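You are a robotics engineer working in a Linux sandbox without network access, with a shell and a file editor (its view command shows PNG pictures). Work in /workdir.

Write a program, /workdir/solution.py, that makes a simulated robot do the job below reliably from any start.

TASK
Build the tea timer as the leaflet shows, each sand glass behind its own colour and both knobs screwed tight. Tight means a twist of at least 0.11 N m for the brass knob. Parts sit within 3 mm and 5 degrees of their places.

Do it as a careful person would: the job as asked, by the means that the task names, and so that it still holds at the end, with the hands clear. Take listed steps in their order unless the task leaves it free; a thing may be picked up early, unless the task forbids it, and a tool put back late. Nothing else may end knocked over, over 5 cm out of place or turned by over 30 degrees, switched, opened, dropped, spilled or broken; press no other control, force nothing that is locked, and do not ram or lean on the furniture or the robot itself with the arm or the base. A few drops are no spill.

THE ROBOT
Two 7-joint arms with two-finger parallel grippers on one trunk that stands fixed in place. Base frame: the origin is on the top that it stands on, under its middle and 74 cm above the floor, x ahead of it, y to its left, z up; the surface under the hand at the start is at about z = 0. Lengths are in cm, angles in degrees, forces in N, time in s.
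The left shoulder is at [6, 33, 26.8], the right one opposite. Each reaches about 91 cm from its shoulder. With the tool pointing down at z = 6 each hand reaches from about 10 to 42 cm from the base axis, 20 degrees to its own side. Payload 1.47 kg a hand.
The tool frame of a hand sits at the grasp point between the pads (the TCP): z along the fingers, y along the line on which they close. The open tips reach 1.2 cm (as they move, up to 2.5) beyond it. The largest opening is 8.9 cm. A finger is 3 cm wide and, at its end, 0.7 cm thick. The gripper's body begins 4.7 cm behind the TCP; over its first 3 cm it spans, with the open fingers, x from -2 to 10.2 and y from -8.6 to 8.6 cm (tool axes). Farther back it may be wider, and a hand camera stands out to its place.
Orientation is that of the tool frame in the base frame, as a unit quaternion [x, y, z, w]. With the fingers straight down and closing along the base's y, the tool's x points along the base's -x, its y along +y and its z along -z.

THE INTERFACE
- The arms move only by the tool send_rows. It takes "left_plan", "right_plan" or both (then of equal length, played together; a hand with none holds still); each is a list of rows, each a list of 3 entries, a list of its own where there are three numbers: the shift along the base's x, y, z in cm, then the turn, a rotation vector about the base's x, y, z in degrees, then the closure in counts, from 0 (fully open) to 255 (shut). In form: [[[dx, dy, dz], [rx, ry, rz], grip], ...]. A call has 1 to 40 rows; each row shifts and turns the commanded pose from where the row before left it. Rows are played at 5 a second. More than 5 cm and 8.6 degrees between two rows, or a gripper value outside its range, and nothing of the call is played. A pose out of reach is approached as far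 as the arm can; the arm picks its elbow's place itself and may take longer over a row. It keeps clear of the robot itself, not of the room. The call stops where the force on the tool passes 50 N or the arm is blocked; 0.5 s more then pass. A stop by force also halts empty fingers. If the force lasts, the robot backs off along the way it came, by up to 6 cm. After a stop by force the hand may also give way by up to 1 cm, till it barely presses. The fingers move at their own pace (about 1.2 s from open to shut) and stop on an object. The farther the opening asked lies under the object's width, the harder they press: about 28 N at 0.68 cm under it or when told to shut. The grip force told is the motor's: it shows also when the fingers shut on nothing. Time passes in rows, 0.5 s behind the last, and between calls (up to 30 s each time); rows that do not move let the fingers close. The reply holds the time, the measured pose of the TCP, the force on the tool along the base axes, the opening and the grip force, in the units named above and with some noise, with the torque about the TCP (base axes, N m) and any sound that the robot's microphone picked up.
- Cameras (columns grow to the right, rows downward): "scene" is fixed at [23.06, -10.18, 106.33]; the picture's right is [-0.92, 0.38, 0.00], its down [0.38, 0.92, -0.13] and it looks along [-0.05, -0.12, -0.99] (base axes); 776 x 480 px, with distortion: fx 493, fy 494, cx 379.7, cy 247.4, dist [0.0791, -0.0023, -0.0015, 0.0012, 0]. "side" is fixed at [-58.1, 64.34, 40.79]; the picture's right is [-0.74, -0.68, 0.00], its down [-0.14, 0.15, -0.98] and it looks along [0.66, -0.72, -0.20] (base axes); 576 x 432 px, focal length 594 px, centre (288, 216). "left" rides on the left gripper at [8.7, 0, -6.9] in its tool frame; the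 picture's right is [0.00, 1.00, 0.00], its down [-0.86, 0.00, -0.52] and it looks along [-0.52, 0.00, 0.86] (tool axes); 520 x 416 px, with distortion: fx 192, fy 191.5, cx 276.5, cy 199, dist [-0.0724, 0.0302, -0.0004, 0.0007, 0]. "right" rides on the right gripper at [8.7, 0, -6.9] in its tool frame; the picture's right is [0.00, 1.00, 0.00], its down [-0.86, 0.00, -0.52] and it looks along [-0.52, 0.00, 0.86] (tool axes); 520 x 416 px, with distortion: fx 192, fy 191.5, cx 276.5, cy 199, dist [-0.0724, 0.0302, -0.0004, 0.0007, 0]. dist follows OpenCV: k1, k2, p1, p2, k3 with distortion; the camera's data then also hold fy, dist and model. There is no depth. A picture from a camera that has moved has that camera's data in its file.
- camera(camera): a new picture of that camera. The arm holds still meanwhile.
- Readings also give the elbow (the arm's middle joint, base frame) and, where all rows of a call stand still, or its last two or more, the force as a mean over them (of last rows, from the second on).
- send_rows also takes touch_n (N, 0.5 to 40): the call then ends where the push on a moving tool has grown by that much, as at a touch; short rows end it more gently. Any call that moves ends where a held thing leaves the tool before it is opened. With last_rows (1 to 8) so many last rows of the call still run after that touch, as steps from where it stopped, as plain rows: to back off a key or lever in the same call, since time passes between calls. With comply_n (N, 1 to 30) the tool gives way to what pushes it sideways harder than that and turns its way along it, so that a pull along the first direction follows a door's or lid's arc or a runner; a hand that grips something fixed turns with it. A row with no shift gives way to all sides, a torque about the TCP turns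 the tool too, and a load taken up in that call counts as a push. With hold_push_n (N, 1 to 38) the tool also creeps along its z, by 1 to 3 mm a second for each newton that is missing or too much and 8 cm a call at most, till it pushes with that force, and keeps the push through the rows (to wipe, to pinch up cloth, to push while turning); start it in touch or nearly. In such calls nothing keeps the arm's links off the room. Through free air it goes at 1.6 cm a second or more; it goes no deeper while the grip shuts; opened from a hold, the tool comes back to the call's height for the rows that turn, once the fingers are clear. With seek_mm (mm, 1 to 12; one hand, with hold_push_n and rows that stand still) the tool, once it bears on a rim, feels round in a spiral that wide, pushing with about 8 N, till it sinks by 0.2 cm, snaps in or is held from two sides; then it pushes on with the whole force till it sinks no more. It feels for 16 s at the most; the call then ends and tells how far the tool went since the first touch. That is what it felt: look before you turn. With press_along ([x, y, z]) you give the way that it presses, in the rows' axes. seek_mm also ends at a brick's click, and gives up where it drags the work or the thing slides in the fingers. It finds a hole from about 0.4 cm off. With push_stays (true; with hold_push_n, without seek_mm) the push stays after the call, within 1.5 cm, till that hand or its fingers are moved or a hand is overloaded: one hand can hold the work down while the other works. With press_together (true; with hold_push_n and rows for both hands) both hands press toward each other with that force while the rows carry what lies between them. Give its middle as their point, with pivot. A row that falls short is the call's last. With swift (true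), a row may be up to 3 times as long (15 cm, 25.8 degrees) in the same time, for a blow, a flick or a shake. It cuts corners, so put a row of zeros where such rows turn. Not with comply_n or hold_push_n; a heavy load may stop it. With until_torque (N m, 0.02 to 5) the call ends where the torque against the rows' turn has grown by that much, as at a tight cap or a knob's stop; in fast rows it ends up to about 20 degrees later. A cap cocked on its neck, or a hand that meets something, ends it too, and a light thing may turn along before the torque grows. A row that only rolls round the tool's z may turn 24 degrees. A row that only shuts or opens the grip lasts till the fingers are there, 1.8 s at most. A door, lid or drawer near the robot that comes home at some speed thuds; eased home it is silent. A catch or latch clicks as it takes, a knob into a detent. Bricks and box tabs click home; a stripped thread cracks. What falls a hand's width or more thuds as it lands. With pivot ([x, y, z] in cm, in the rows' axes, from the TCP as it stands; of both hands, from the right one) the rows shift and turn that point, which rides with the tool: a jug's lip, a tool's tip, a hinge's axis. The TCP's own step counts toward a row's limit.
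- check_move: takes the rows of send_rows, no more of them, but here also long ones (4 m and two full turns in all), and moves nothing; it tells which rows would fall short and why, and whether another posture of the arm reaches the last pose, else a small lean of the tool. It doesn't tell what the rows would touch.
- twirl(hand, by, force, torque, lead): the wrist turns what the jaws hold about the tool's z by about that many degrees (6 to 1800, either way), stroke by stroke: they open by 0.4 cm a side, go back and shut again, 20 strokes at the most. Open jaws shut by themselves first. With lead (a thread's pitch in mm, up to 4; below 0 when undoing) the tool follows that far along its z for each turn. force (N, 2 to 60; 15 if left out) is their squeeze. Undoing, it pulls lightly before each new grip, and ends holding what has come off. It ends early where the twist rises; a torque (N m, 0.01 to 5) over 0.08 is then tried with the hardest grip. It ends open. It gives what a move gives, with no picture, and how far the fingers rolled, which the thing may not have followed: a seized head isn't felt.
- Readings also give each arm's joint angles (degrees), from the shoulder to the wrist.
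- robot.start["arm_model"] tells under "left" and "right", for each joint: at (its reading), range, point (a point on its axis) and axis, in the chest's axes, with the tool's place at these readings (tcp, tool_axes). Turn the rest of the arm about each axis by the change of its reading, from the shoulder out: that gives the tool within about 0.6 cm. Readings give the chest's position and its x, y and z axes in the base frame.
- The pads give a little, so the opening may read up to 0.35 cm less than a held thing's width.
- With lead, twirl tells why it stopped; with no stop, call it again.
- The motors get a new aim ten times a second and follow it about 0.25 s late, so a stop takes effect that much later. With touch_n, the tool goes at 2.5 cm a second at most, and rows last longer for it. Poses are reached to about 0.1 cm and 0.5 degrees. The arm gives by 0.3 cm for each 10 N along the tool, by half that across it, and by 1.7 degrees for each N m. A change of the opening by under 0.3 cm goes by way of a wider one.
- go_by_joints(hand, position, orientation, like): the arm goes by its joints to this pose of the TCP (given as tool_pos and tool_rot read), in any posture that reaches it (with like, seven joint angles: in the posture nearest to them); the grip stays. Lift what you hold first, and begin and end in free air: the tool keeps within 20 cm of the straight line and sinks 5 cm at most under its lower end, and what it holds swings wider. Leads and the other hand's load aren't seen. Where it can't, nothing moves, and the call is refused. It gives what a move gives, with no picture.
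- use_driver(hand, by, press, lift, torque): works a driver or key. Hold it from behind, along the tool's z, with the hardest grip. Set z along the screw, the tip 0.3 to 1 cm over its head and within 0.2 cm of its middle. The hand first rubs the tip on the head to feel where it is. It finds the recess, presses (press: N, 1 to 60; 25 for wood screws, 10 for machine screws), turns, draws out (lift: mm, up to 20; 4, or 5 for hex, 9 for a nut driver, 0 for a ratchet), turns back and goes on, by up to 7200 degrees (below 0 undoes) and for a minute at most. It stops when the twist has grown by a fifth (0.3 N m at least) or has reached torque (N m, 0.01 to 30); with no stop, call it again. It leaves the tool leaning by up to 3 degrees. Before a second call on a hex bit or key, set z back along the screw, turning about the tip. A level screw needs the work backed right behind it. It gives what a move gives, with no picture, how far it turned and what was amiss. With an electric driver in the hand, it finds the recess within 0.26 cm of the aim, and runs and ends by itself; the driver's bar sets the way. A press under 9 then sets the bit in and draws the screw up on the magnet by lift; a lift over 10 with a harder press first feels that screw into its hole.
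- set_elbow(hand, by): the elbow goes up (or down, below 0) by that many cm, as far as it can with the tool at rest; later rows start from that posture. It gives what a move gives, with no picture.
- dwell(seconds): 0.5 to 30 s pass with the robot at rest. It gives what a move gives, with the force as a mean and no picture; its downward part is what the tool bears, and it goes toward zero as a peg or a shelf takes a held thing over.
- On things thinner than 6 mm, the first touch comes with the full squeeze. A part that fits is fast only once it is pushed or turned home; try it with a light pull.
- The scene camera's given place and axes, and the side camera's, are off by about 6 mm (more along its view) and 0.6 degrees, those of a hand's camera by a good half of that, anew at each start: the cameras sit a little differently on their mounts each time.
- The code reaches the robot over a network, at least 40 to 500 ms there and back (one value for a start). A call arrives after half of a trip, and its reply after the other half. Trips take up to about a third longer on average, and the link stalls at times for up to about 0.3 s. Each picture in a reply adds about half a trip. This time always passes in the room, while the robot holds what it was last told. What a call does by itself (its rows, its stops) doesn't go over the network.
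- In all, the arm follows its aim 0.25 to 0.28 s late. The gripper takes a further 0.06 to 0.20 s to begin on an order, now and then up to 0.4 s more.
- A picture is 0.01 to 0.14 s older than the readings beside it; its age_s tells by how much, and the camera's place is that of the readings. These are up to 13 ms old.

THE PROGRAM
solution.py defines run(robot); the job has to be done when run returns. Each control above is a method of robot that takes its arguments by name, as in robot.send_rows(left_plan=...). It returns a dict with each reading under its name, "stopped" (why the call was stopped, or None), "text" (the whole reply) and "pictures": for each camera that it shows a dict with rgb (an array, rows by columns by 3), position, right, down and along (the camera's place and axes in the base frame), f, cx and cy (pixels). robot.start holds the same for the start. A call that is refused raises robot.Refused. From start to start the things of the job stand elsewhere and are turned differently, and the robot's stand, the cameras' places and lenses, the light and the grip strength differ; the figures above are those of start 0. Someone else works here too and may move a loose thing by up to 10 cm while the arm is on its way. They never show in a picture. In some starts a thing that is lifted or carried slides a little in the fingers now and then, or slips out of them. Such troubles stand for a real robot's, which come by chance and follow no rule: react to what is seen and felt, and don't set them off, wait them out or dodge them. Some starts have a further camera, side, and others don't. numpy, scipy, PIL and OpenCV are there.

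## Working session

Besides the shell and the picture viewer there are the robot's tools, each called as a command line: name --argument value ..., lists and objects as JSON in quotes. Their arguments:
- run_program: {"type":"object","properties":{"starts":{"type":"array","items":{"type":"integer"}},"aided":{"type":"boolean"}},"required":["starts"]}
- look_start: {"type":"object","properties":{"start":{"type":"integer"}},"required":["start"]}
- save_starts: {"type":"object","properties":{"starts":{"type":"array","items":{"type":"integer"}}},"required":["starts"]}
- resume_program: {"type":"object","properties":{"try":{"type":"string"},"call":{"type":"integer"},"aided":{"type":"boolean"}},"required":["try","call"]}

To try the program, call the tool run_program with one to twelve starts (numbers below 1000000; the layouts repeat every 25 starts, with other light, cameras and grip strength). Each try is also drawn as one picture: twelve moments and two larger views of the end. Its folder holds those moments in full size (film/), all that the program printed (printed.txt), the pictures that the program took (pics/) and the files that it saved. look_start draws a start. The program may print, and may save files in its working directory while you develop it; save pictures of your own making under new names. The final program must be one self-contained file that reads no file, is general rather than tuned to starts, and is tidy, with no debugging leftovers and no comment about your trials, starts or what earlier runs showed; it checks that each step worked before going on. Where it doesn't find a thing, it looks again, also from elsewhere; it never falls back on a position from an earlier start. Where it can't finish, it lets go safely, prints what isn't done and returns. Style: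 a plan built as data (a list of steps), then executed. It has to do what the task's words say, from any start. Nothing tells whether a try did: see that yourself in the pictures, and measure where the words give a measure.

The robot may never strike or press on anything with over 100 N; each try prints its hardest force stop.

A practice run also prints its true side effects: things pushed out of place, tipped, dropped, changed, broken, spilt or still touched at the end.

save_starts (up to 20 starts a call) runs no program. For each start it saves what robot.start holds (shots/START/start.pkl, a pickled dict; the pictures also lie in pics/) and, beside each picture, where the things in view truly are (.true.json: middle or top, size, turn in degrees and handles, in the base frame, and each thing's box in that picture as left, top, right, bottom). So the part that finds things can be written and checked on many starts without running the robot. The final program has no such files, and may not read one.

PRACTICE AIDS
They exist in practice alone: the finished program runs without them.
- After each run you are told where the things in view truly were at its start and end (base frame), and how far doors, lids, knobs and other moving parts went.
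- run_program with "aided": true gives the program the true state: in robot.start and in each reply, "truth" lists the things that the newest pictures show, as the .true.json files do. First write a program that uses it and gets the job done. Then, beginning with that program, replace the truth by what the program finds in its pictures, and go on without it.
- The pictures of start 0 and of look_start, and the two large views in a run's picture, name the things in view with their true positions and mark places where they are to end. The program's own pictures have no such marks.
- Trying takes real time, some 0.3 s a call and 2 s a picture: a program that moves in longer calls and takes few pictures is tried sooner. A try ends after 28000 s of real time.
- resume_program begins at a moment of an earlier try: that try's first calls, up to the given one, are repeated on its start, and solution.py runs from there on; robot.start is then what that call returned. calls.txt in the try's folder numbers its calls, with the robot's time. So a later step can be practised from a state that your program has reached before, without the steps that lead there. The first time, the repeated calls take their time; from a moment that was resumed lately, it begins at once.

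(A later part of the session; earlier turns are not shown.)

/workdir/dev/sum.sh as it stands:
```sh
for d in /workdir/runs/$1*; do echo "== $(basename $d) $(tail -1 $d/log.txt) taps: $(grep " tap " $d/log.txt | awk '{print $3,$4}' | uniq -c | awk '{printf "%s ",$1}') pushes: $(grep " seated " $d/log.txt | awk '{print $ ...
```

```bash
cd /workdir; sh dev/sum.sh 032
```

```text
== 032_start177 297 482s end taps: 1 1 4 1 1  pushes: 1 1 1 1 1 
272 440s TROUBLE no arm can take hold of the top bar
278 450s truth [([10.0, -1.5, 2.5], 0)]
278 450s TROUBLE no arm can take hold of the top bar
281 454s truth [([10.0, -1.5, 2.5], 0)]
281 454s TROUBLE no arm can take hold of the top bar
284 459s truth [([10.0, -1.5, 2.5], 0)]
284 459s TROUBLE no arm can take hold of the top bar
287 463s truth [([10.0, -1.5, 2.5], 0)]
287 463s TROUBLE no arm can take hold of the top bar
290 467s truth [([10.0, -1.5, 2.5], 0)]
290 467s TROUBLE no arm can take hold of the top bar
293 472s truth [([10.0, -1.5, 2.5], 0)]
== 032_start188 504 953s end taps: 2 1 1 1 1 2 1 4  pushes: 1 1 1 1 2 2 
504 953s PRINT All steps are done.
== 032_start190 588 979s end taps: 2 1 1 3 1 2 4 1  pushes: 1 1 1 1 4 1 
292 408s TROUBLE the first knob isn't where it should be
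308 428s find first knob True [0.89 0.96] [ 26.99 -27.1    0.  ] 0.00 T-est [ 0.11 -0.    0.05] tilt 0
332 456s truth [([27.1, -27.1, 1.0], 0), ([28.0, -47.6, 1.9], 0)]
588 979s PRINT All steps are done.
== 032_start193 518 897s end taps: 1 1 1 1 1 1 3 1  pushes: 1 1 1 1 2 5 
518 897s PRINT All steps are done.
== 032_start195 524 969s end taps: 1 1 4 2 1 1 5 3  pushes: 1 1 1 1 4 1 
524 969s PRINT All steps are done.
== 032_start197 680 1125s end taps: 1 1 1 3 1  pushes: 1 1 1 1 2 
260 446s send_rows ['heard: thud']
261 447s go_by_joints ['stopped (right hand): the held thing left the tool; the commanded pose is now the measured one']
261 447s TROUBLE the right arm was stopped on its way: stopped (right hand): the held thing left the tool; the commanded pose is now the measured one
273 465s find top bar False
294 489s find top bar False
308 521s find top bar False
329 546s find top bar False
329 546s find top bar False
329 546s truth [([28.3, -22.5, 2.6], 118)]
329 546s TROUBLE the top bar isn't where it should be
343 578s find top bar False
364 605s find top bar False
== 032_start203 549 964s end taps: 1 1 1 1 1 1 1 3  pushes: 1 1 1 1 1 2 
382 639s TROUBLE the second knob isn't where it should be
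397 656s find second knob True [0.84 0.85] [ 25.55 -37.76   0.9 ] 0.00 T-est [-0.05 -0.04  0.05] tilt 0
421 688s truth [([17.5, -20.7, 12.6], 0), ([25.5, -37.8, 1.9], 0)]
549 964s PRINT All steps are done.
== 032_start204 585 1067s end taps: 1 1 1 1 1 1 5 2  pushes: 1 1 1 3 1 1 
401 699s TROUBLE the second knob isn't where it should be
416 716s find second knob True [0.86 0.85] [ 25.11 -64.09   0.  ] 0.00 T-est [ 0.09 -0.01  0.05] tilt 0
440 746s truth [([30.7, -24.8, 12.6], 0), ([25.2, -64.1, 1.0], 0)]
585 1067s PRINT All steps are done.
== 032_start209 589 1161s end taps: 8 1 1 1 3 4 13 2  pushes: 1 1 1 1 6 1 
589 1161s PRINT All steps are done.
== 032_start214 492 1037s end taps: 1 1 1 1 1 1 1 2  pushes: 1 1 1 3 4 1 
492 1037s PRINT All steps are done.
```

```bash
cd /workdir && wc -l src/*.py && ls dev && ls runs | tail -15
```

```text
  146 src/10_geometry.py
  125 src/20_kinematics.py
  273 src/30_motion.py
  176 src/40_shapes.py
  259 src/50_vision.py
  291 src/60_cell.py
  496 src/70_skills.py
   62 src/80_plan.py
 1828 total
a1.py
a10.py
a2.py
a3.py
a4.py
a5.py
a6.py
a7.py
a8.py
a9.py
all.py
b1.py
b10.py
b2.py
b3.py
b4.py
b5.py
b6.py
b7.py
b8.py
b9.py
data.py
e1.py
e2.py
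e3.py
ed.py
env.py
exp10.py
exp11.py
exp12.py
exp13.py
exp14.py
exp4.py
exp5.py
exp6.py
exp7.py
exp8.py
exp9.py
fit0.py
fit1.py
kin.py
lg.sh
lib0.py
mk.sh
old_skills.py
reach0.py
res1.py
res2.py
rv.py
sheet.py
sph.py
st.py
state_x.py
sum.sh
t1.py
trace.py
v1.py
v10.py
v2.py
v3.py
v4.py
v5.py
v6.py
v7.py
v8.py
v9.py
vd.py
vis0.py
zero.py
031_start193
031_start194
031_start196
031_start198
031_start199
032_start177
032_start188
032_start190
032_start193
032_start195
032_start197
032_start203
032_start204
032_start209
032_start214
```

```bash
cd /workdir && cat src/70_skills.py
```

```text
# ---------------------------------------------------------------------------- handling the parts

# width: what the fingers close on; grips: (cost, the tool's pose on the part); headings: the turns that leave it
# the same; body: spheres round it; meets and seats: the heights of its foot where it first meets the timer and
# where it comes to rest on it; slack: how far above its seat it may seem to stop and yet be home.
Part = namedtuple("Part", "width height grips headings body meets seats slack")
ANY_HEADING = range(0, 360, 15)
REACH = 2.45
GENTLE, FIRM = 2.5, 7
TAPS, PUSHES = 22, 14
SNUG, TIGHT, TIGHTEST = 0.07, 0.135, 0.19


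def grips(tip, leans, offsets=(0,), lean_cost=0.2, cost=0):
    """Grips with the finger tips this far above a part's foot."""
    return [(cost + abs(offset) / 1.3 + lean_cost * abs(lean),
             Pose([offset, 0, tip + 1.5 * abs(math.sin(math.radians(lean))) * (tip < 1)],
                  pointing_down(0) @ rot_y(lean)) @ Pose(-REACH * Z)) for lean in leans for offset in offsets]


def slanted_grip(spot, yaw, lean):
    """A leaning pose of the tool round something low on a spot, the fingers' corners just over the ground."""
    axes = pointing_down(yaw) @ rot_y(lean)
    slant = axes[:, 2] * [1, 1, 0]
    return Pose(spot + 1.3 * slant + (0.2 + 1.5 * norm(slant)) * Z, axes) @ Pose(-REACH * Z)


GLASS_PART = Part(2.07, GLASS_LENGTH, grips(7.35, (0, 15, -15)), ANY_HEADING, beads(Z, 9 * Z, 1.1, 5),
                  BASE_TOP, SOCKET_FLOOR, 0.45)
SPINDLE_PART = Part(1.64, SPINDLE_LENGTH, grips(6.0, (0, 15, -15)), ANY_HEADING, beads(0.8 * Z, 8 * Z, 0.9, 5),
                    ROD_TOP, BASE_TOP, 0.55)
BAR_PART = Part(3.4, BAR_THICKNESS, grips(-0.8, (0, 25, -25), (0, 2.5, -2.5)) + grips(0.15, [0], (0, 2, -2), cost=30),
                (0, 180), beads([-8.7, 0, 0.4], [8.7, 0, 0.4], 1.6, 9), ROD_TOP, BASE_TOP + SPINDLE_LENGTH, 0.25)
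KNOB_PART = Part(2.07, KNOB_HEIGHT, grips(0.2, (0, 15, -15), lean_cost=0.4) + grips(0.2, [0], (0.85, -0.85), cost=6),
                 ANY_HEADING, beads(Z, Z, 1.1, 1), ROD_TOP, ROD_TOP - 0.3, 0.3)


class Carrying:
    """Taking up one loose part, and setting it down again."""

    def __init__(self, cell, name, part):
        self.cell, self.name, self.part = cell, name, part
        self.arm, self.grip, self.first_grip = cell.worker, None, None
        self.blocked = []    # poses of the tool at which taking hold has failed

    @property
    def opening(self):
        return self.part.width + 1.3

    @property
    def pose(self):
        """Where the held part is."""
        return self.arm.pose @ self.grip.inv()

    def body(self, grip):
        spheres = np.array(self.part.body)
        return np.column_stack([grip.inv()(spheres[:, :3]), spheres[:, 3]])

    def twins(self, pose):
        return [pose @ flat_pose(0, 0, yaw) for yaw in self.part.headings]

    def stances(self, arm, poses, grip, gap=None, then=None):
        """The ways in which an arm can hold the part at any of these poses."""
        options = [Option(pose @ grip, 20 * sum(map((pose @ grip).is_near, self.blocked)), pose) for pose in poses]
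        return arm.stances(options, gap or self.part.width + 0.8, self.cell.boxes([self.name]), self.body(grip),
                           then=then)

    def approach(self, stances):
        """Takes the hand above one of the stances; returns the part's pose that goes with it."""
        option = self.arm.take_up(stances)
        if not option:
            raise Trouble(f"the {self.arm.hand} arm finds no way for the {self.name}")
        return option.note

    def choices(self, some_grips):
        """Each arm with each grip behind what that costs, cheapest first."""
        return sorted(((cost + (arm.hand == "left") + 2 * (arm is not self.cell.worker), arm, grip)
                       for cost, grip in some_grips for arm in self.cell.arms.values()), key=lambda c: c[0])

    def choose_grip(self, some_grips, sources, targets):
        """The arm, grip and stances at the sources that serve best for the way to the targets, if any."""
        least, best = np.inf, None
        for cost, arm, grip in self.choices(some_grips):
            if cost + 0.5 > least:
                break
            there = self.stances(arm, sources, grip, self.opening) and self.stances(arm, targets(arm, grip), grip)
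            if there and cost + there[0].cost < least:
                here = self.stances(arm, sources, grip, self.opening, there[0].joints)
                if here and cost + there[0].cost + here[0].cost < least:
                    least, best = cost + there[0].cost + here[0].cost, (arm, grip, here)
        return best

    def grasp(self, arm, grip, stances):
        """Looks at the part from just above, takes hold of it in the chosen way and lifts it."""
        cell, self.arm = self.cell, arm
        cell.calibrate(arm)
        arm.set_gap(self.opening + 1.5)
        stands = cell.places[self.name] = self.approach(stances)
        top = stands(np.array(self.part.body)[:, :3])[:, 2].max() + 1
        hover = (stands @ grip).at_height(top + 5)
        self.blocked.append(stands @ grip)
        if arm.clear_for([hover], [self.name]):
            arm.move(hover)
        else:
            arm.set_gap(self.opening)
            if arm.move(hover, step=0.5, touch_n=GENTLE):
                raise Trouble(f"something is in the way to the {self.name}")
        if not cell.confirm(self.name, [cell.look(arm)]):
            raise Missing(self.name)
        goal = cell.places[self.name] @ grip
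        arm.set_gap(self.opening)
        if arm.move(goal.at_height(top + 3.6), goal, step=0.5, touch_n=GENTLE):
            if arm.pose.p[2] > goal.p[2] + 0.3:
                raise Missing(self.name)
            arm.move(arm.aim.shifted(0.15 * Z))
        arm.set_gap(0)
        if self.has_slipped_out() or arm.gap > self.part.width + 0.2:
            raise Missing(self.name)
        self.blocked.pop()
        in_hand = arm.pose.inv() @ cell.places[self.name]
        in_hand.p[1] = grip.inv().p[1]
        self.grip = self.first_grip = in_hand.inv()
        arm.load = self.body(self.grip)
        arm.move(arm.aim.shifted(5 * Z), step=1)
        self.feel_part()

    def has_slipped_out(self):
        return self.arm.gap < self.part.width - 0.6

    def feel_part(self):
        if self.has_slipped_out():
            raise Trouble(f"the {self.name} has slipped out of the fingers")

    def release(self):
        self.arm.set_gap(self.part.width + 0.8)
        self.grip, self.arm.load = None, NO_LOAD

    def free_rests(self, arm, grip, tilt):
        """Poses of the part at this tilt on roomy spots of the table, as low as the fingers allow."""
        points = np.array(spots(range(16, 47, 2), range(-56, 57, 2), [0.5]))
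        room = gap_to_boxes(points[:, None], 0, self.cell.boxes([self.name])[1:])
        room = np.minimum(room, (self.cell.walls() - points @ np.array([X, Y, -Y]).T).min(1) - 5)
        merit = np.minimum(room, 10) - 0.3 * np.abs(norm((points - SHOULDER[arm.hand])[:, :2]) - 36)
        merit[room < 4 + 3 * (self.part is BAR_PART or tilt == 90 and self.part is not KNOB_PART)] = -np.inf
        rest, hand = resting(self.name, tilt), hand_spheres(self.part.width)
        rest = rest.shifted(max(0.25 - ((rest @ grip)(hand[:, :3])[:, 2] - hand[:, 3]).min(), 0) * Z)
        rests = []
        while np.isfinite(merit.max()) and len(rests) < 48:
            spot = points[merit.argmax()]
            rests += [flat_pose(*spot[:2], yaw) @ rest for yaw in range(0, 360, 30)]
            merit[norm(points - spot) < 12] = -np.inf
        return rests

    def set_down(self, rests):
        """Puts the held part down at one of the rests, by touch."""
        arm = self.arm
        rest = self.approach(self.stances(arm, rests, self.grip, then=arm.joints))
        goal = rest @ self.grip
        arm.move(goal.shifted(3 * Z))
        arm.move(goal.shifted(-0.6 * Z), step=0.2, touch_n=GENTLE)
        arm.move(arm.aim.shifted(0.1 * Z))
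        self.feel_part()
        self.cell.places[self.name] = rest
        self.release()
        arm.set_gap(self.opening + 1.5)
        arm.withdraw()

    def rearrange(self):
        """Gives a fallen part a quarter turn toward standing, or else moves the part to where there is room."""
        cell, pose = self.cell, self.cell.places[self.name]
        tilt = 90 * round(pose.tilt / 90)
        if tilt == 90:
            pose = Pose(pose.p, rot_z(heading(pose.r[:, 2])) @ rot_y(pose.tilt))
        sources = [pose] if tilt == 90 else self.twins(pose)
        ways = [(self.turning_grips(pose), tilt - 90)] * (tilt > 0) + [(self.edge_grips(pose), tilt)]
        for some_grips, next_tilt in ways:
            rests = partial(self.handy_rests, tilt=next_tilt)
            if choice := self.choose_grip(some_grips, sources, rests):
                self.grasp(*choice)
                self.set_down(rests(self.arm, self.grip))
                return cell.find_again(self.name)
        raise Trouble(f"no arm can take hold of the {self.name}")

    def low_grip(self, pose, turn, lean, offset=0.0):
        """A grip near the head of a part that is low on the ground, turned from the way that the head points."""
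        spot = pose(max(self.part.height - 2.4, 0.75) * Z)
        spot[2] = self.cell.level(spot) if self.part is KNOB_PART else max(spot[2] - self.part.width / 2, 0)
        yaw = heading(pose.r[:, 1]) - 90 + turn
        return pose.inv() @ slanted_grip(spot + rot_z(yaw) @ (offset * X), yaw, lean)

    def turning_grips(self, pose):
        """Grips with the hand leaning to the side of the part's head, the camera above or below it."""
        return [(i + turn / 90, self.low_grip(pose, turn, lean if turn else -lean))
                for i, lean in enumerate((45, 55, 35, 62)) for turn in (0, 180)]

    def edge_grips(self, pose):
        """Grips for a part in a tight spot, some of them with the fingers' edges only."""
        turns = range(0, 360, 90 if self.part is KNOB_PART and 45 < pose.tilt < 135 else 180)
        return [(3 * abs(offset) + abs(lean) / 15 + turn % 180 / 20, self.low_grip(pose, turn, lean, offset))
                for turn in turns for lean in (0, 20, -20, 40, -40) for offset in (0, 1, -1)]

    def handy_rests(self, arm, grip, tilt):
        """Free rests; of those on the part's side, only the ones from which it can best be stood up."""
        rests = self.free_rests(arm, grip, tilt)
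        if tilt != 90:
            return rests
        next_grip = self.turning_grips(resting(self.name, 90))[0][1]
        return [stance.option.note for stance in self.stances(arm, rests, next_grip)[:12]]

    def recover(self, trouble):
        """Gets the hand clear after a trouble, and looks for what has gone astray."""
        cell, arm, astray = self.cell, self.cell.worker, getattr(trouble, "name", None)
        arm.force()
        dropped = self.grip and self.has_slipped_out()
        if dropped:
            astray, cell.places[self.name] = self.name, flat_pose(*self.pose.p[:2])
            self.release()
        if not self.grip:
            arm.set_gap(max(arm.gap, self.part.width + 0.8))
        arm.withdraw()
        if not self.grip:
            arm.set_gap(FULL_GAP)
        if astray:
            cell.find_again(astray)
        if dropped:
            cell.review_after_fall()

    def let_go(self):
        """Sets down the part if it is still held."""
        if self.grip and not self.has_slipped_out():
            self.set_down(self.free_rests(self.arm, self.grip, 90 * round(self.pose.tilt / 90)))


class Hunch:
    """How likely each shift of a part, along and across the fingers, is to take it over its opening.

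    The play tells how far off it may be and yet go in; other is a second, less likely guess besides no shift.
    """

    def __init__(self, play, other=0 * X):
        self.play, self.shifts = play, play * lattice(8, 4, 0, 0.5)
        self.chances = sum(share * (1 + norm((self.shifts - guess) / play / [2, 1.3, np.inf]) ** 2) ** -1.8
                           for share, guess in ((1, 0 * X), (0.4, other)))

    def nearness(self, shifts):
        return np.exp(-(norm((shifts - self.shifts)[..., :2]) / self.play) ** 3)

    def best(self):
        return self.shifts[np.argmax(self.nearness(self.shifts[:, None]) @ self.chances)]

    def rule_out(self, shift):
        self.chances *= 1 - 0.93 * self.nearness(shift)


class Fitting(Carrying):
    """The way of one part from where it stands to its seat on the timer."""

    def __init__(self, cell, name, part, x):
        super().__init__(cell, name, part)
        self.seat, self.misses = Pose([x, ROW_Y, part.seats]), 0

    def carry_out(self):
        self.pick()
        self.push_home(self.insert())
        self.release()
        error = self.check(self.seat)
        if error > self.part.slack:
            self.cell.places[self.name] = self.cell.pose_of(self.name).shifted(error * Z)
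            del self.cell.fitted[self.name]
            raise Trouble(f"the {self.name} sits too high")

    def pick(self):
        """Takes the part up, after standing it up or getting it out of a tight spot if need be."""
        cell = self.cell
        for _ in range(5):
            if self.grip:
                return
            pose, seats = cell.places[self.name], self.twins(cell.places["base"] @ self.seat)
            if pose.tilt < 45 and (choice := self.choose_grip(self.part.grips, self.twins(pose), lambda *_: seats)):
                return self.grasp(*choice)
            self.rearrange()
        raise Trouble(f"the {self.name} won't stand")

    def look_at_base(self, reach=0.9):
        view = self.cell.look(self.arm)
        if not self.cell.confirm("base", [view], reach):
            raise Missing("base")
        return view

    def look_at_part(self, view, swings):
        """Checks how the part sits in the fingers, where it may have slid and, if it swings, turned."""
        pose, views = self.pose, [View(view.picture, view.lens, view.tool, self.arm.gap + 0.1)]
        shape = self.cell.among_timer(self.name, KINDS[self.name].held or KINDS[self.name].shape, pose)
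        pads = Pose(self.arm.pose(1.5 * Z), pose.r)
        turns = np.array([0, -1.5, 1.5, -3, 3, -4.5, 4.5, -6, 6, -8, 8, -10, 10] if swings else [0])
        highest = (self.arm.pose @ self.first_grip.inv()).p[2] - pose.p[2] + 0.15
        slides = np.arange(-1.5, max(highest, 0.05), 0.1)
        scores = np.array([np.mean(likeness(shape, nudged(pose, [0, 0, 0, 0, turn, 0], pads), views,
                                            np.outer(slides, Z)), 0) for turn in turns])
        scores -= 0.008 * np.abs(turns)[:, None] + 0.08 * np.abs(slides)
        i, j = np.unravel_index(scores.argmax(), scores.shape)
        seen = fit(shape, nudged(pose, [0, 0, slides[j], 0, turns[i], 0], pads), views,
                   [0.07, 0.03, 0.3, 0.1, 1.5 * swings, 0.3], pads)
        change = pose.inv() @ seen
        self.note("in hand", scores[0, 15], scores.max(), change.p, turn_of(change.r))
        has_moved = not -0.1 < change.p[2] < 0.2 or change.tilt > 1.5
        if has_moved and change.p[2] < highest and likeness(shape, seen, views)[0] > 0.35:
            self.grip = seen.inv() @ self.arm.pose

    def bring_to_seat(self):
        """Brings the part to just over its seat; returns the part's pose where it will meet the timer."""
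        cell, arm, is_bar = self.cell, self.arm, self.part is BAR_PART
        base = cell.places["base"]
        seat = self.approach(self.stances(arm, self.twins(base @ self.seat), self.grip, then=arm.joints))
        on_base = base.inv() @ seat.at_height(self.part.meets)
        self.feel_part()
        if is_bar:
            arm.move(next(filter(arm.is_clear, (arm.aim @ Pose(by * Y) for by in (11, -11, 8, -8))), arm.aim))
        self.look_at_part(self.look_at_base(), swings=self.part is not KNOB_PART)
        meeting = cell.places["base"] @ on_base
        goal = meeting.shifted(1.5 * Z) @ self.grip
        arm.move(goal.at_height(arm.aim.p[2]), goal)
        self.look_at_part(cell.look(arm) if is_bar else self.look_at_base(0.3), swings=is_bar)
        return meeting.shifted(0.35 * ((cell.places["base"] @ on_base).p - meeting.p))

    def is_caught(self):
        """Whether the held part is hemmed in to both sides, as a knob is by the end of its rod."""
        arm, rest, along = self.arm, self.arm.aim, self.pose.r[:, 0]
        pushes = []
        for side in (1, -1):
            arm.move(rest.shifted(0.06 * Z + side * 0.2 * along), step=0.1)
            pushes.append(arm.force() @ along)
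        arm.move(rest, step=0.1)
        self.note("caught", np.array(pushes))
        return pushes[1] - pushes[0] > 2.5

    def insert(self):
        """Lowers the part lightly, and again a little aside, until it goes in; returns its pose at home."""
        arm, part, meeting = self.arm, self.part, self.bring_to_seat()
        hunch = Hunch(0.085, -(self.grip @ self.first_grip.inv()).p)
        for _ in range(TAPS):
            goal = meeting @ Pose(hunch.best()) @ self.grip
            arm.move(arm.aim.at_height(goal.p[2] + 0.5), goal.shifted(0.5 * Z))
            arm.true_up()
            touched = arm.move(goal.shifted(-0.7 * Z), step=0.12, touch_n=GENTLE)
            self.feel_part()
            reached = meeting.inv()(self.pose.p)
            depth = -reached[2]
            self.note("tap", hunch.best()[:2], "depth", depth, "at", reached[:2])
            if depth > 0.1 and (not touched and part is not KNOB_PART or self.is_caught()):
                return (goal @ self.grip.inv()).at_height(part.seats)
            if not touched:
                raise Missing("base")
            hunch.rule_out(reached)
            if depth < -0.15:
                self.grip = self.grip.shifted(-depth * Z)
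        self.misses += 1
        if self.misses % 2 == 0:
            self.let_go()
            self.cell.find_again(self.name)
        raise Trouble(f"the {self.name} doesn't go in")

    def push_home(self, home):
        """Lowers the inserted part to its seat; where it snags, lifts it a little and tries again aside."""
        arm, hunch = self.arm, Hunch(0.045)
        for _ in range(PUSHES):
            goal = home @ Pose(hunch.best()) @ self.grip
            touched = arm.move(goal.at_height(arm.aim.p[2]), goal.shifted(-0.7 * Z), step=0.3, touch_n=FIRM)
            self.feel_part()
            reached = home.inv()(self.pose.p)
            self.note("seated", reached, hunch.best()[:2])
            if not touched:
                raise Missing("base")
            if reached[2] < self.part.slack:
                return
            hunch.rule_out(reached)
            arm.move(arm.aim.shifted(0.3 * Z))
            side_push = arm.force() * [1, 1, 0]
            self.note("side", home.r.T @ side_push)
            if norm(side_push) > 1:
                home = home.shifted(0.05 * unit(side_push))
        raise Trouble(f"the {self.name} doesn't go all the way down")

    def check(self, seat):
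        """Lifts the hand off and looks whether the part is in its place; returns by how much it is too high."""
        cell, arm = self.cell, self.arm
        cell.places[self.name], cell.fitted[self.name] = cell.places["base"] @ seat, seat
        arm.move(arm.aim.shifted(3 * Z), step=1)
        arm.move(arm.aim.shifted(5 * Z))
        arm.set_gap(self.opening + 1.5)
        error = cell.seat_error(self.name, [self.look_at_base()])
        if error is None or error > self.part.slack:
            error = cell.review()[self.name]
        if error is None:
            del cell.fitted[self.name]
            raise Missing(self.name)
        return error


class Screwing(Fitting):
    """The way of a knob on to its rod and down the thread."""

    def carry_out(self):
        if self.name not in self.cell.fitted:
            self.start_thread()
        home = self.seat.at_height(BAR_PART.seats + BAR_THICKNESS)
        stroke = self.reach_round(home.shifted(0.35 * Z))
        tight = self.screw_down(stroke)
        self.release()
        if self.check(home) > self.part.slack or not tight:
            raise Trouble(f"the {self.name} isn't screwed down")

    def start_thread(self):
        """Sets the knob on its rod and gives it a first turn."""
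        self.pick()
        self.insert()
        try:
            stroke = self.stroke_range(self.pose.p)
            self.wind_back(stroke)
            self.turn(stroke, SNUG)
        finally:
            self.release()
            self.check(self.seat)

    def reach_round(self, seat):
        """Puts the open fingers round the knob on its rod; returns the stroke through which they can turn."""
        cell = self.cell
        arm, grip, stances = self.choose_turning_grip(cell.places["base"] @ seat)
        self.arm, before = arm, cell.places["base"]
        cell.calibrate(arm)
        knob = self.approach(stances)
        arm.move((knob @ grip).shifted(5 * Z))
        self.look_at_base()
        knob = cell.places["base"] @ before.inv() @ knob
        arm.set_gap(self.opening)
        if arm.move((knob @ grip).shifted(3 * Z), knob @ grip, step=0.5, touch_n=FIRM):
            raise Trouble(f"the fingers don't get round the {self.name}")
        return self.stroke_range(knob.p)

    def choose_turning_grip(self, pose):
        """The arm, the grip and the stances at the knob that leave the most room to turn."""
        least, best = np.inf, None
        for cost, arm, grip in self.choices(self.part.grips):
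            if cost + 0.5 > least:
                break
            stances = self.stances(arm, self.twins(pose), grip, self.opening)
            yaws = np.array([stance.option.note.yaw for stance in stances])
            rolls = np.array([stance.joints[6] for stance in stances])
            near = (np.abs(wrap(yaws - yaws[:, None])) < 65) & (np.abs(rolls - rolls[:, None]) < 90)
            stances = sorted((stance._replace(cost=stance.cost + 0.8 * (9 - count))
                              for stance, count in zip(stances, near.sum(1))), key=lambda stance: stance.cost)
            if stances and cost + stances[0].cost < least:
                least, best = cost + stances[0].cost, (arm, grip, stances)
        if not best:
            raise Trouble(f"no arm can turn the {self.name}")
        self.note("turning", least, best[0].hand, 180 - best[1].tilt)
        return best

    def stroke_range(self, axis):
        """Poses of the tool round a knob's axis, clockwise, as far both ways as the arm can turn."""
        arm, skip, ways = self.arm, ["base", self.name, *self.cell.fitted], []
        for way in (1, -1):
            poses = [nudged(arm.aim, [0, 0, 0, 0, 0, way * angle], Pose(axis)) for angle in range(8, 210, 8)]
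            ways.append(poses[:arm.clear_for(poses, skip)])
        while len(ways[0]) + len(ways[1]) > 26:
            max(ways, key=len).pop()
        self.note("range", len(ways[0]) * 8, len(ways[1]) * 8)
        if not ways[0] + ways[1]:
            raise Trouble(f"there is no room to turn the {self.name}")
        return ways[0][::-1] + [arm.aim] + ways[1]

    def wind_back(self, stroke):
        now = min(range(len(stroke)), key=lambda i: norm(turn_of(stroke[i].r @ self.arm.aim.r.T)))
        self.arm.move(*stroke[now::-1], turn_step=8.5)

    def turn(self, stroke, torque, step=8.5):
        """Turns the held knob through a stroke, bearing down a little; tells whether the twist stopped it."""
        return self.arm.move(*(pose.shifted(-0.12 * Z) for pose in stroke[1:]), turn_step=step, until_torque=torque)

    def screw_down(self, stroke):
        """Turns the knob, stroke by stroke, until it is snug and then tight; tells whether it got tight."""
        twists, stage = (SNUG, TIGHT, TIGHTEST), 0
        for _ in range(450 // max(len(stroke) - 1, 5)):
            self.wind_back(stroke)
            self.arm.set_gap(0 if stage else self.part.width - 0.55)
            if self.arm.gap < self.part.width - 0.4:
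                break
            stopped = self.turn(stroke[:9 - 2 * stage], twists[stage], 2) if stage else self.turn(stroke, SNUG)
            if stage: self.note("tight", _, stage, stopped, self.arm.reading("grip_force"))
            if twists[stage] == TIGHTEST:
                return True
            stage = stage + 1 if stopped else 0
            self.release()
        return False
```

```bash
cd /workdir && cat src/60_cell.py src/80_plan.py
```

```text
# ---------------------------------------------------------------------------- the things and where they are

# shape and blocks: what it looks like and the room it takes; levels: the heights at which it may stand;
# headings: how it may be turned; holder: the room taken by what it stands in at first; sure: the least score
# at which it counts as found; lying and held: what it looks like on its side and in the hand.
Kind = namedtuple("Kind", "shape blocks levels headings holder sure lying held",
                  defaults=(range(1), [], 0.55, None, None))
TABLE_OR_BOARD = (0, BOARD_TOP)
TABLE = [-6, -78], [64, 78]


def post(radius, height, x=0.0, y=0.0):
    return box(Pose(), [x, y, height / 2], [0, 0, max(height / 2 - 0.7 * radius, 0)], radius)


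def slab(length, width, top, x=0.0):
    return box(Pose(), [x, 0, top / 2], [length / 2, width / 2, abs(top) / 2])


KINDS = {
    "base": Kind(BASE, [slab(19.6, 7.2, BASE_TOP)] + [post(0.3, ROD_TOP, x, ROW_Y) for x in ROD_X], [0],
                 range(0, 360, 6), sure=0.45),
    "leaflet": Kind(LEAFLET, [box(PAGE, [0, 14.85, -3], [21, 14.85, 3], 0.3), box(Pose(), [0, 11, 0], [21, 9, 3])],
                    [0], range(-120, -59, 3), sure=0.68),
    "small board": Kind(BOARDS[1], [slab(19, 16, BOARD_TOP)], [0], range(0, 180, 4), sure=0.63),
    "large board": Kind(BOARDS[0], [slab(22, 19, BOARD_TOP)], [0], range(0, 180, 4), sure=0.45),
    **{f"{colour} glass": Kind(shape, [post(1.04, GLASS_LENGTH)], TABLE_OR_BOARD, holder=[slab(3, 3, 0.5)],
                               lying=LYING_GLASSES[colour], held=HELD_GLASSES[colour])
       for colour, shape in GLASSES.items()},
    "top bar": Kind(BAR, [slab(19.6, 3.4, BAR_THICKNESS)], (*TABLE_OR_BOARD, 2.1), range(0, 180, 4),
                    [slab(1, 4.6, -1.2, x) for x in (-6, 6)], sure=0.63),
    **dict.fromkeys(("first spindle", "second spindle"),
                    Kind(SPINDLE, [post(0.82, SPINDLE_LENGTH)], TABLE_OR_BOARD, holder=[post(0.3, 5)],
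                         lying=LYING_SPINDLE, held=HELD_SPINDLE)),
    **dict.fromkeys(("first knob", "second knob"), Kind(KNOB, [post(1.04, KNOB_HEIGHT)], (*TABLE_OR_BOARD, BASE_TOP))),
}


def moved(blocks, pose):
    return [block._replace(pose=pose @ block.pose) for block in blocks]


def middle(name, pose):
    return pose(KINDS[name].blocks[0].pose.p)


def resting(name, tilt):
    """How a round part rests at the table's origin: on its foot (0), its side (90) or its head (180)."""
    block = KINDS[name].blocks[0]
    return Pose(block.rounding * Z if tilt == 90 else block.pose.p, rot_y(tilt)) @ block.pose.inv()


class Cell:
    """The robot, and what it knows of the things in front of it."""

    def __init__(self, robot):
        self.robot, self.readings = robot, robot.start
        self.arms = {hand: Arm(self, hand) for hand in SHOULDER}
        self.lenses = {hand: Lens() for hand in SHOULDER}
        self.worker = self.arms["right"]
        self.places = {}    # the poses of loose things
        self.fitted = {}    # the poses of fitted parts on the base
        self.done = set()
        self.holders = []

    def call(self, name, **arguments):
        reply = getattr(self.robot, name)(**arguments)
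        if "left_tool_pos" in reply:
            self.readings = reply
        return reply

    def pose_of(self, name):
        return self.places["base"] @ self.fitted[name] if name in self.fitted else self.places[name]

    def blocks(self, names):
        return [block for name in names for block in moved(KINDS[name].blocks, self.pose_of(name))]

    def boxes(self, skip=()):
        """The room that the table and all on it take."""
        return [box(Pose(), [0, 0, -50], [200, 200, 50])] + self.holders + self.blocks(self.places.keys() - skip)

    def level(self, point):
        """The height of the table, the board or the base under a point."""
        slabs = [self.blocks([name])[0] for name in self.places if name.endswith(("board", "base"))]
        return max((2 * b.half[2] for b in slabs if gap_to_boxes(point[None] * [1, 1, 0], 0, [b]) < 0.5), default=0)

    def walls(self):
        """How far ahead, to the left and to the right the arms may go."""
        ahead = self.places["leaflet"].p[0] + 21.5 if "leaflet" in self.places else 50
        side = self.places["base"].p[1] if "base" in self.places else None
        return np.array([ahead, 47, 47] if side is None else [ahead, max(64 + side, 47), max(64 - side, 47)])

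    def timer(self, without=None):
        """The shape of the timer as far as it is built."""
        shape = BASE
        for name in sorted(self.fitted.keys() - {without}):
            shape = shape.plus(KINDS[name].shape, self.fitted[name])
        return shape

    def among_timer(self, name, shape, pose):
        return shape.among(self.timer(without=name), pose.inv() @ self.places["base"])

    def shape_of(self, name, pose):
        kind = KINDS[name]
        return self.timer() if name == "base" else kind.lying if kind.lying and pose.tilt > 45 else kind.shape

    # ---- looking

    def look(self, arm):
        arm.send([STILL])
        arm.true_up()
        picture = self.call("camera", camera=arm.hand)["pictures"][arm.hand]
        return View(picture, self.lenses[arm.hand], arm.pose, arm.gap + 0.1, arm.load)

    def look_from(self, arm, options, roll=0):
        """A view from the handiest of some options, in a list that is empty where none of them can be had."""
        option = arm.take_up(arm.stances(options, arm.gap, self.boxes(), arm.load, roll, arm.joints))
        if not option:
            return []
        arm.move(option.pose)
        return [self.look(arm)]

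    def sweep(self, arm):
        """Views of the whole table."""
        side = 1 if arm.hand == "right" else -1
        return [view for y, lean in ((-32, 0), (-20, 15), (-7, 0), (10, 15), (24, 0))
                for view in self.look_from(arm, [Option(Pose([30, side * y, 32], pointing_down(0) @ rot_y(lean)))])]

    def circle(self, arm, spot, close=False):
        """Views of a spot from up to three sides."""
        poses = [Pose(spot + rot_z(yaw) @ (5 * X), pointing_down(yaw)) for yaw in range(0, 360, 30)]
        options = [Option(arm.stage(pose), 20) for pose in poses]
        if close:
            options += [Option(Pose(spot + above * Z, pose.r), above) for pose in poses for above in (7, 12)]
        views = []
        for _ in range(3):
            views += self.look_from(arm, [option for option in options if all(
                abs(wrap(option.pose.yaw - view.tool.yaw)) > 50 for view in views)])
        return views

    def calibrate(self, arm):
        """Turns the open hand over the base, once, to learn how its camera sits."""
        lens = self.lenses[arm.hand]
        if lens.calibrated:
            return []
        arm.set_gap(FULL_GAP)
        poses = [arm.stage(Pose(self.places["base"].p, pointing_down(yaw))).at_height(19) for yaw in range(0, 360, 30)]
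        views, home = self.look_from(arm, [Option(pose) for pose in poses], roll=110), arm.aim
        if not views:
            raise Trouble(f"the {arm.hand} hand can't look at the base")
        for way in (1, -1):
            turned = (Pose(home.p, rot_z(way * angle) @ home.r) for angle in (110, 80, 50))
            goal = next(filter(arm.is_clear, turned), None)
            if goal:
                arm.move(goal, turn_step=20)
                views.append(self.look(arm))
                arm.move(home, turn_step=20)
        lens.find_place(views)
        if not self.find("base", Search(views, home.p - 25, home.p + 25)):
            raise Missing("base")
        self.places["base"] = lens.find_aim(views, self.timer(), self.places["base"])
        return views

    # ---- finding things

    def is_free(self, name, pose):
        """Whether a thing could be at this pose, given where the others are."""
        others = self.places.keys() - {name, *(self.fitted if name == "base" else ())}
        if name.endswith("board"):
            return all(norm(pose.p - self.places[other].p) > 15 for other in others if other.endswith("board"))
        return gap_to_boxes(middle(name, pose)[None], 0, self.blocks(others)) > 0.3

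    def find(self, name, search, fallen=False, doubt=0.0):
        """Looks for a thing, which may have fallen over, all through a search; notes its place if it is found."""
        kind = KINDS[name]
        ways = [(Pose(), kind.headings)] + [(resting(name, 90), range(0, 360, 8))] * bool(fallen and kind.lying)
        found = [(score - 0.1 * (self.level(middle(name, pose)) in {*kind.levels} - {level}), pose, len(headings) > 1)
                 for rest, headings in ways for level in kind.levels
                 for score, pose in search.find(self.shape_of(name, rest), rest.shifted(level * Z), headings)
                 if score > kind.sure - doubt and self.is_free(name, pose)]
        if found:
            _, pose, turns = max(found, key=lambda entry: entry[0])
            self.places[name] = fit(self.shape_of(name, pose), pose, search.views, [1, 1, 0, 0, 0, 3 * turns])
        return bool(found)

    def confirm(self, name, views, reach=0.9):
        """Whether the views show a thing about where it is thought to be; if so its place is refined."""
        pose = self.places[name]
        shape = self.shape_of(name, pose)
        turns = (0, -2, 2) if len(KINDS[name].headings) > 1 or 45 < pose.tilt < 135 else (0,)
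        pose = settle(shape, [Pose(pose.p, rot_z(turn) @ pose.r) for turn in turns], views,
                      lattice(reach, reach, 0, 0.15))[1]
        pose = fit(shape, pose, views, [1, 1, 0, 0, 0, 3 * (len(turns) > 1)])
        edges, colours = likeness(shape, pose, views)
        if edges[0] < 0.4 or (colours[0] < 0.3 and name != "base"):
            return False
        self.places[name] = pose
        return True

    def inspect(self, name):
        """Looks from close by at how a part has come to rest."""
        pose, centre = self.places[name], middle(name, self.places[name])
        arm = min(self.arms.values(), key=lambda arm: 10 * (arm is not self.worker)
                  + abs(norm((centre - SHOULDER[arm.hand])[:2]) - 37))
        self.calibrate(arm)
        shape, views = self.shape_of(name, pose), self.circle(arm, centre, close=True)
        if not views:
            return
        under = Pose(centre).at_height(self.level(centre))
        if shape is KNOB:
            guesses = [(under @ flat_pose(0, 0, yaw) @ resting(name, tilt), [0.3, 0.3, 0, 0, 0, 6 * (tilt == 90)])
                       for yaw, tilt in [(0, 0), (0, 180)] + [(yaw, 90) for yaw in range(0, 360, 20)]]
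        else:
            guesses = [(pose, [0.3, 0.3, 0.4, 3, 3, 3 * (shape is BAR or pose.tilt > 45)])]
        settled = [(settle(shape, [guess], views, lattice(0.6, 0.6, 0, 0.1))[1], spread) for guess, spread in guesses]
        self.places[name] = max((fit(shape, at, views, spread, Pose(middle(name, at))) for at, spread in settled),
                                key=lambda at: parallelism(shape, at, views))

    def find_again(self, name):
        """Looks for a thing round its last place, and then all over the table."""
        spot, page = self.pose_of(name).p, (self.places["leaflet"] @ PAGE)(oblong(0, 15.5, 0, 21, 14.2)[0])
        arms, views = [self.worker] + [self.worker.other] * (not len(self.worker.load)), []
        for arm, near in [(arm, near) for arm in arms for near in (True, False)]:
            if name != "base":
                self.calibrate(arm)
            seen = [view.leave_out(page) for view in (self.circle(arm, spot) if near else self.sweep(arm))]
            views += seen
            if seen and self.find(name, Search(seen, spot - 16, spot + 16) if near else Search(views, *TABLE), True):
                break
        else:
            if not (views and self.find(name, Search(views, *TABLE), True, doubt=0.12)):
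                raise Missing(name)
        if name != "base":
            self.inspect(name)

    def seat_error(self, name, views):
        """By how much the views show a fitted part too high; None where they don't show it there."""
        pose = self.pose_of(name)
        shape = self.among_timer(name, KINDS[name].shape, pose)
        seen = settle(shape, [pose], views, lattice(0, 0, 1, 0.1))[1]
        seen = fit(shape, seen, views, [0.04, 0.04, 0.5, 0.5, 0.5, 0.3])
        log(name, "check", np.ravel(likeness(shape, seen, views)), seen.p - pose.p, terr(name, pose))
        return seen.p[2] - pose.p[2] if likeness(shape, seen, views)[0] > 0.4 else None

    def review(self):
        """Looks at the timer from some sides; returns the seat error of each part that the bar doesn't cover."""
        views = self.circle(self.worker, self.places["base"].p)
        if not views or not self.confirm("base", views):
            raise Missing("base")
        cover = self.fitted.get("top bar", Pose()).p[2]
        return {name: self.seat_error(name, views) for name, seat in self.fitted.items() if seat.p[2] >= cover}

    def review_after_fall(self):
        """Looks whether a fall has knocked fitted parts off the timer; those are no longer done."""
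        for name in [name for name, error in self.review().items() if error is None]:
            self.places[name] = seat = self.pose_of(name)
            with suppress(Missing):
                self.find_again(name)
            if norm(self.places[name].p - seat.p) > 2:
                del self.fitted[name]
                self.done.discard(name)

    def survey(self):
        """Sends the arms to rest, and finds the base, the leaflet, the boards and all parts."""
        left, right = self.arms["left"], self.arms["right"]
        for arm in sorted(self.arms.values(), key=lambda arm: abs(arm.pose.p[1])):
            arm.move(arm.aim.at_height(max(arm.aim.p[2], 34)))
        for arm in (left, right, left):
            arm.travel(arm.rest_joints())
        views = []
        for arm, again in ((right, False), (left, False), (right, True), (left, True)):
            boards = [at.p for name, at in self.places.items() if name.endswith("board") and again]
            seen = [view for spot in boards for view in self.circle(arm, spot)] or self.sweep(arm)
            views += seen
            if seen and not self.lenses[arm.hand].calibrated:
                self.lenses[arm.hand].find_place(seen)
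            search = Search(seen, *TABLE)
            if all([name in self.places or self.find(name, search) for name in ("leaflet", "base")]):
                with suppress(Trouble):
                    views += self.calibrate(arm)
                search = Search(views, *TABLE)
                for name in list(KINDS)[2:]:
                    self.find(name, search)
            missing = [name for name in KINDS if name not in self.places and not (again and name.endswith("board"))]
            all_near = all(any(norm((at.p - view.tool.p)[:2]) < 34 for view in views) for at in self.places.values())
            if not missing and (all_near or again):
                self.holders = [block for name, at in self.places.items() for block in moved(KINDS[name].holder, at)]
                return
        raise Trouble(f"not in sight: {', '.join(missing)}")


# ---------------------------------------------------------------------------- the plan

Step = namedtuple("Step", "skill name part x")
PLAN = [
    Step(Fitting, "green glass", GLASS_PART, SOCKET_X["green"]),
    Step(Fitting, "red glass", GLASS_PART, SOCKET_X["red"]),
    Step(Fitting, "yellow glass", GLASS_PART, SOCKET_X["yellow"]),
    Step(Fitting, "first spindle", SPINDLE_PART, ROD_X[0]),
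    Step(Fitting, "second spindle", SPINDLE_PART, ROD_X[1]),
    Step(Fitting, "top bar", BAR_PART, 0),
    Step(Screwing, "first knob", KNOB_PART, ROD_X[0]),
    Step(Screwing, "second knob", KNOB_PART, ROD_X[1]),
]
MOST_SETBACKS = 6


def build(cell, jobs):
    """Carries out the first job that isn't done until none is left, and recovers from troubles on the way."""
    setbacks, job, setback = Counter(), None, None
    while undone := [each for each in jobs if each.name not in cell.done]:
        try:
            if setback:
                job.recover(setback)
            else:
                job = undone[0]
                job.carry_out()
                cell.done.add(job.name)
            setback = None
        except (Trouble, cell.robot.Refused) as trouble:
            log("TROUBLE", trouble)
            setback = trouble
            setbacks[job.name] += 1
            if setbacks[job.name] > MOST_SETBACKS:
                raise
    for name, error in cell.review().items():
        if error is None or error > 0.3:
            print(f"The last look doesn't show the {name} in its place.")


def stand_clear(cell, jobs):
    """Sets down what is still held, opens the hands and sends the arms to rest."""
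    for job in jobs:
        with suppress(Trouble, cell.robot.Refused):
            job.let_go()
    for arm in (cell.worker, cell.worker.other):
        with suppress(Trouble, cell.robot.Refused):
            if not len(arm.load):
                arm.set_gap(min(arm.gap + 1, FULL_GAP))
            arm.travel(arm.rest_joints())


def run(robot):
    cell = Cell(robot)
    jobs = [step.skill(cell, step.name, step.part, step.x) for step in PLAN]
    try:
        cell.survey()
        build(cell, jobs)
    except (Trouble, robot.Refused) as trouble:
        print(f"Stopped: {trouble}.")
    stand_clear(cell, jobs)
    undone = [step.name for step in PLAN if step.name not in cell.done]
    print(f"Not done: {', '.join(undone)}." if undone else "All steps are done.")
```

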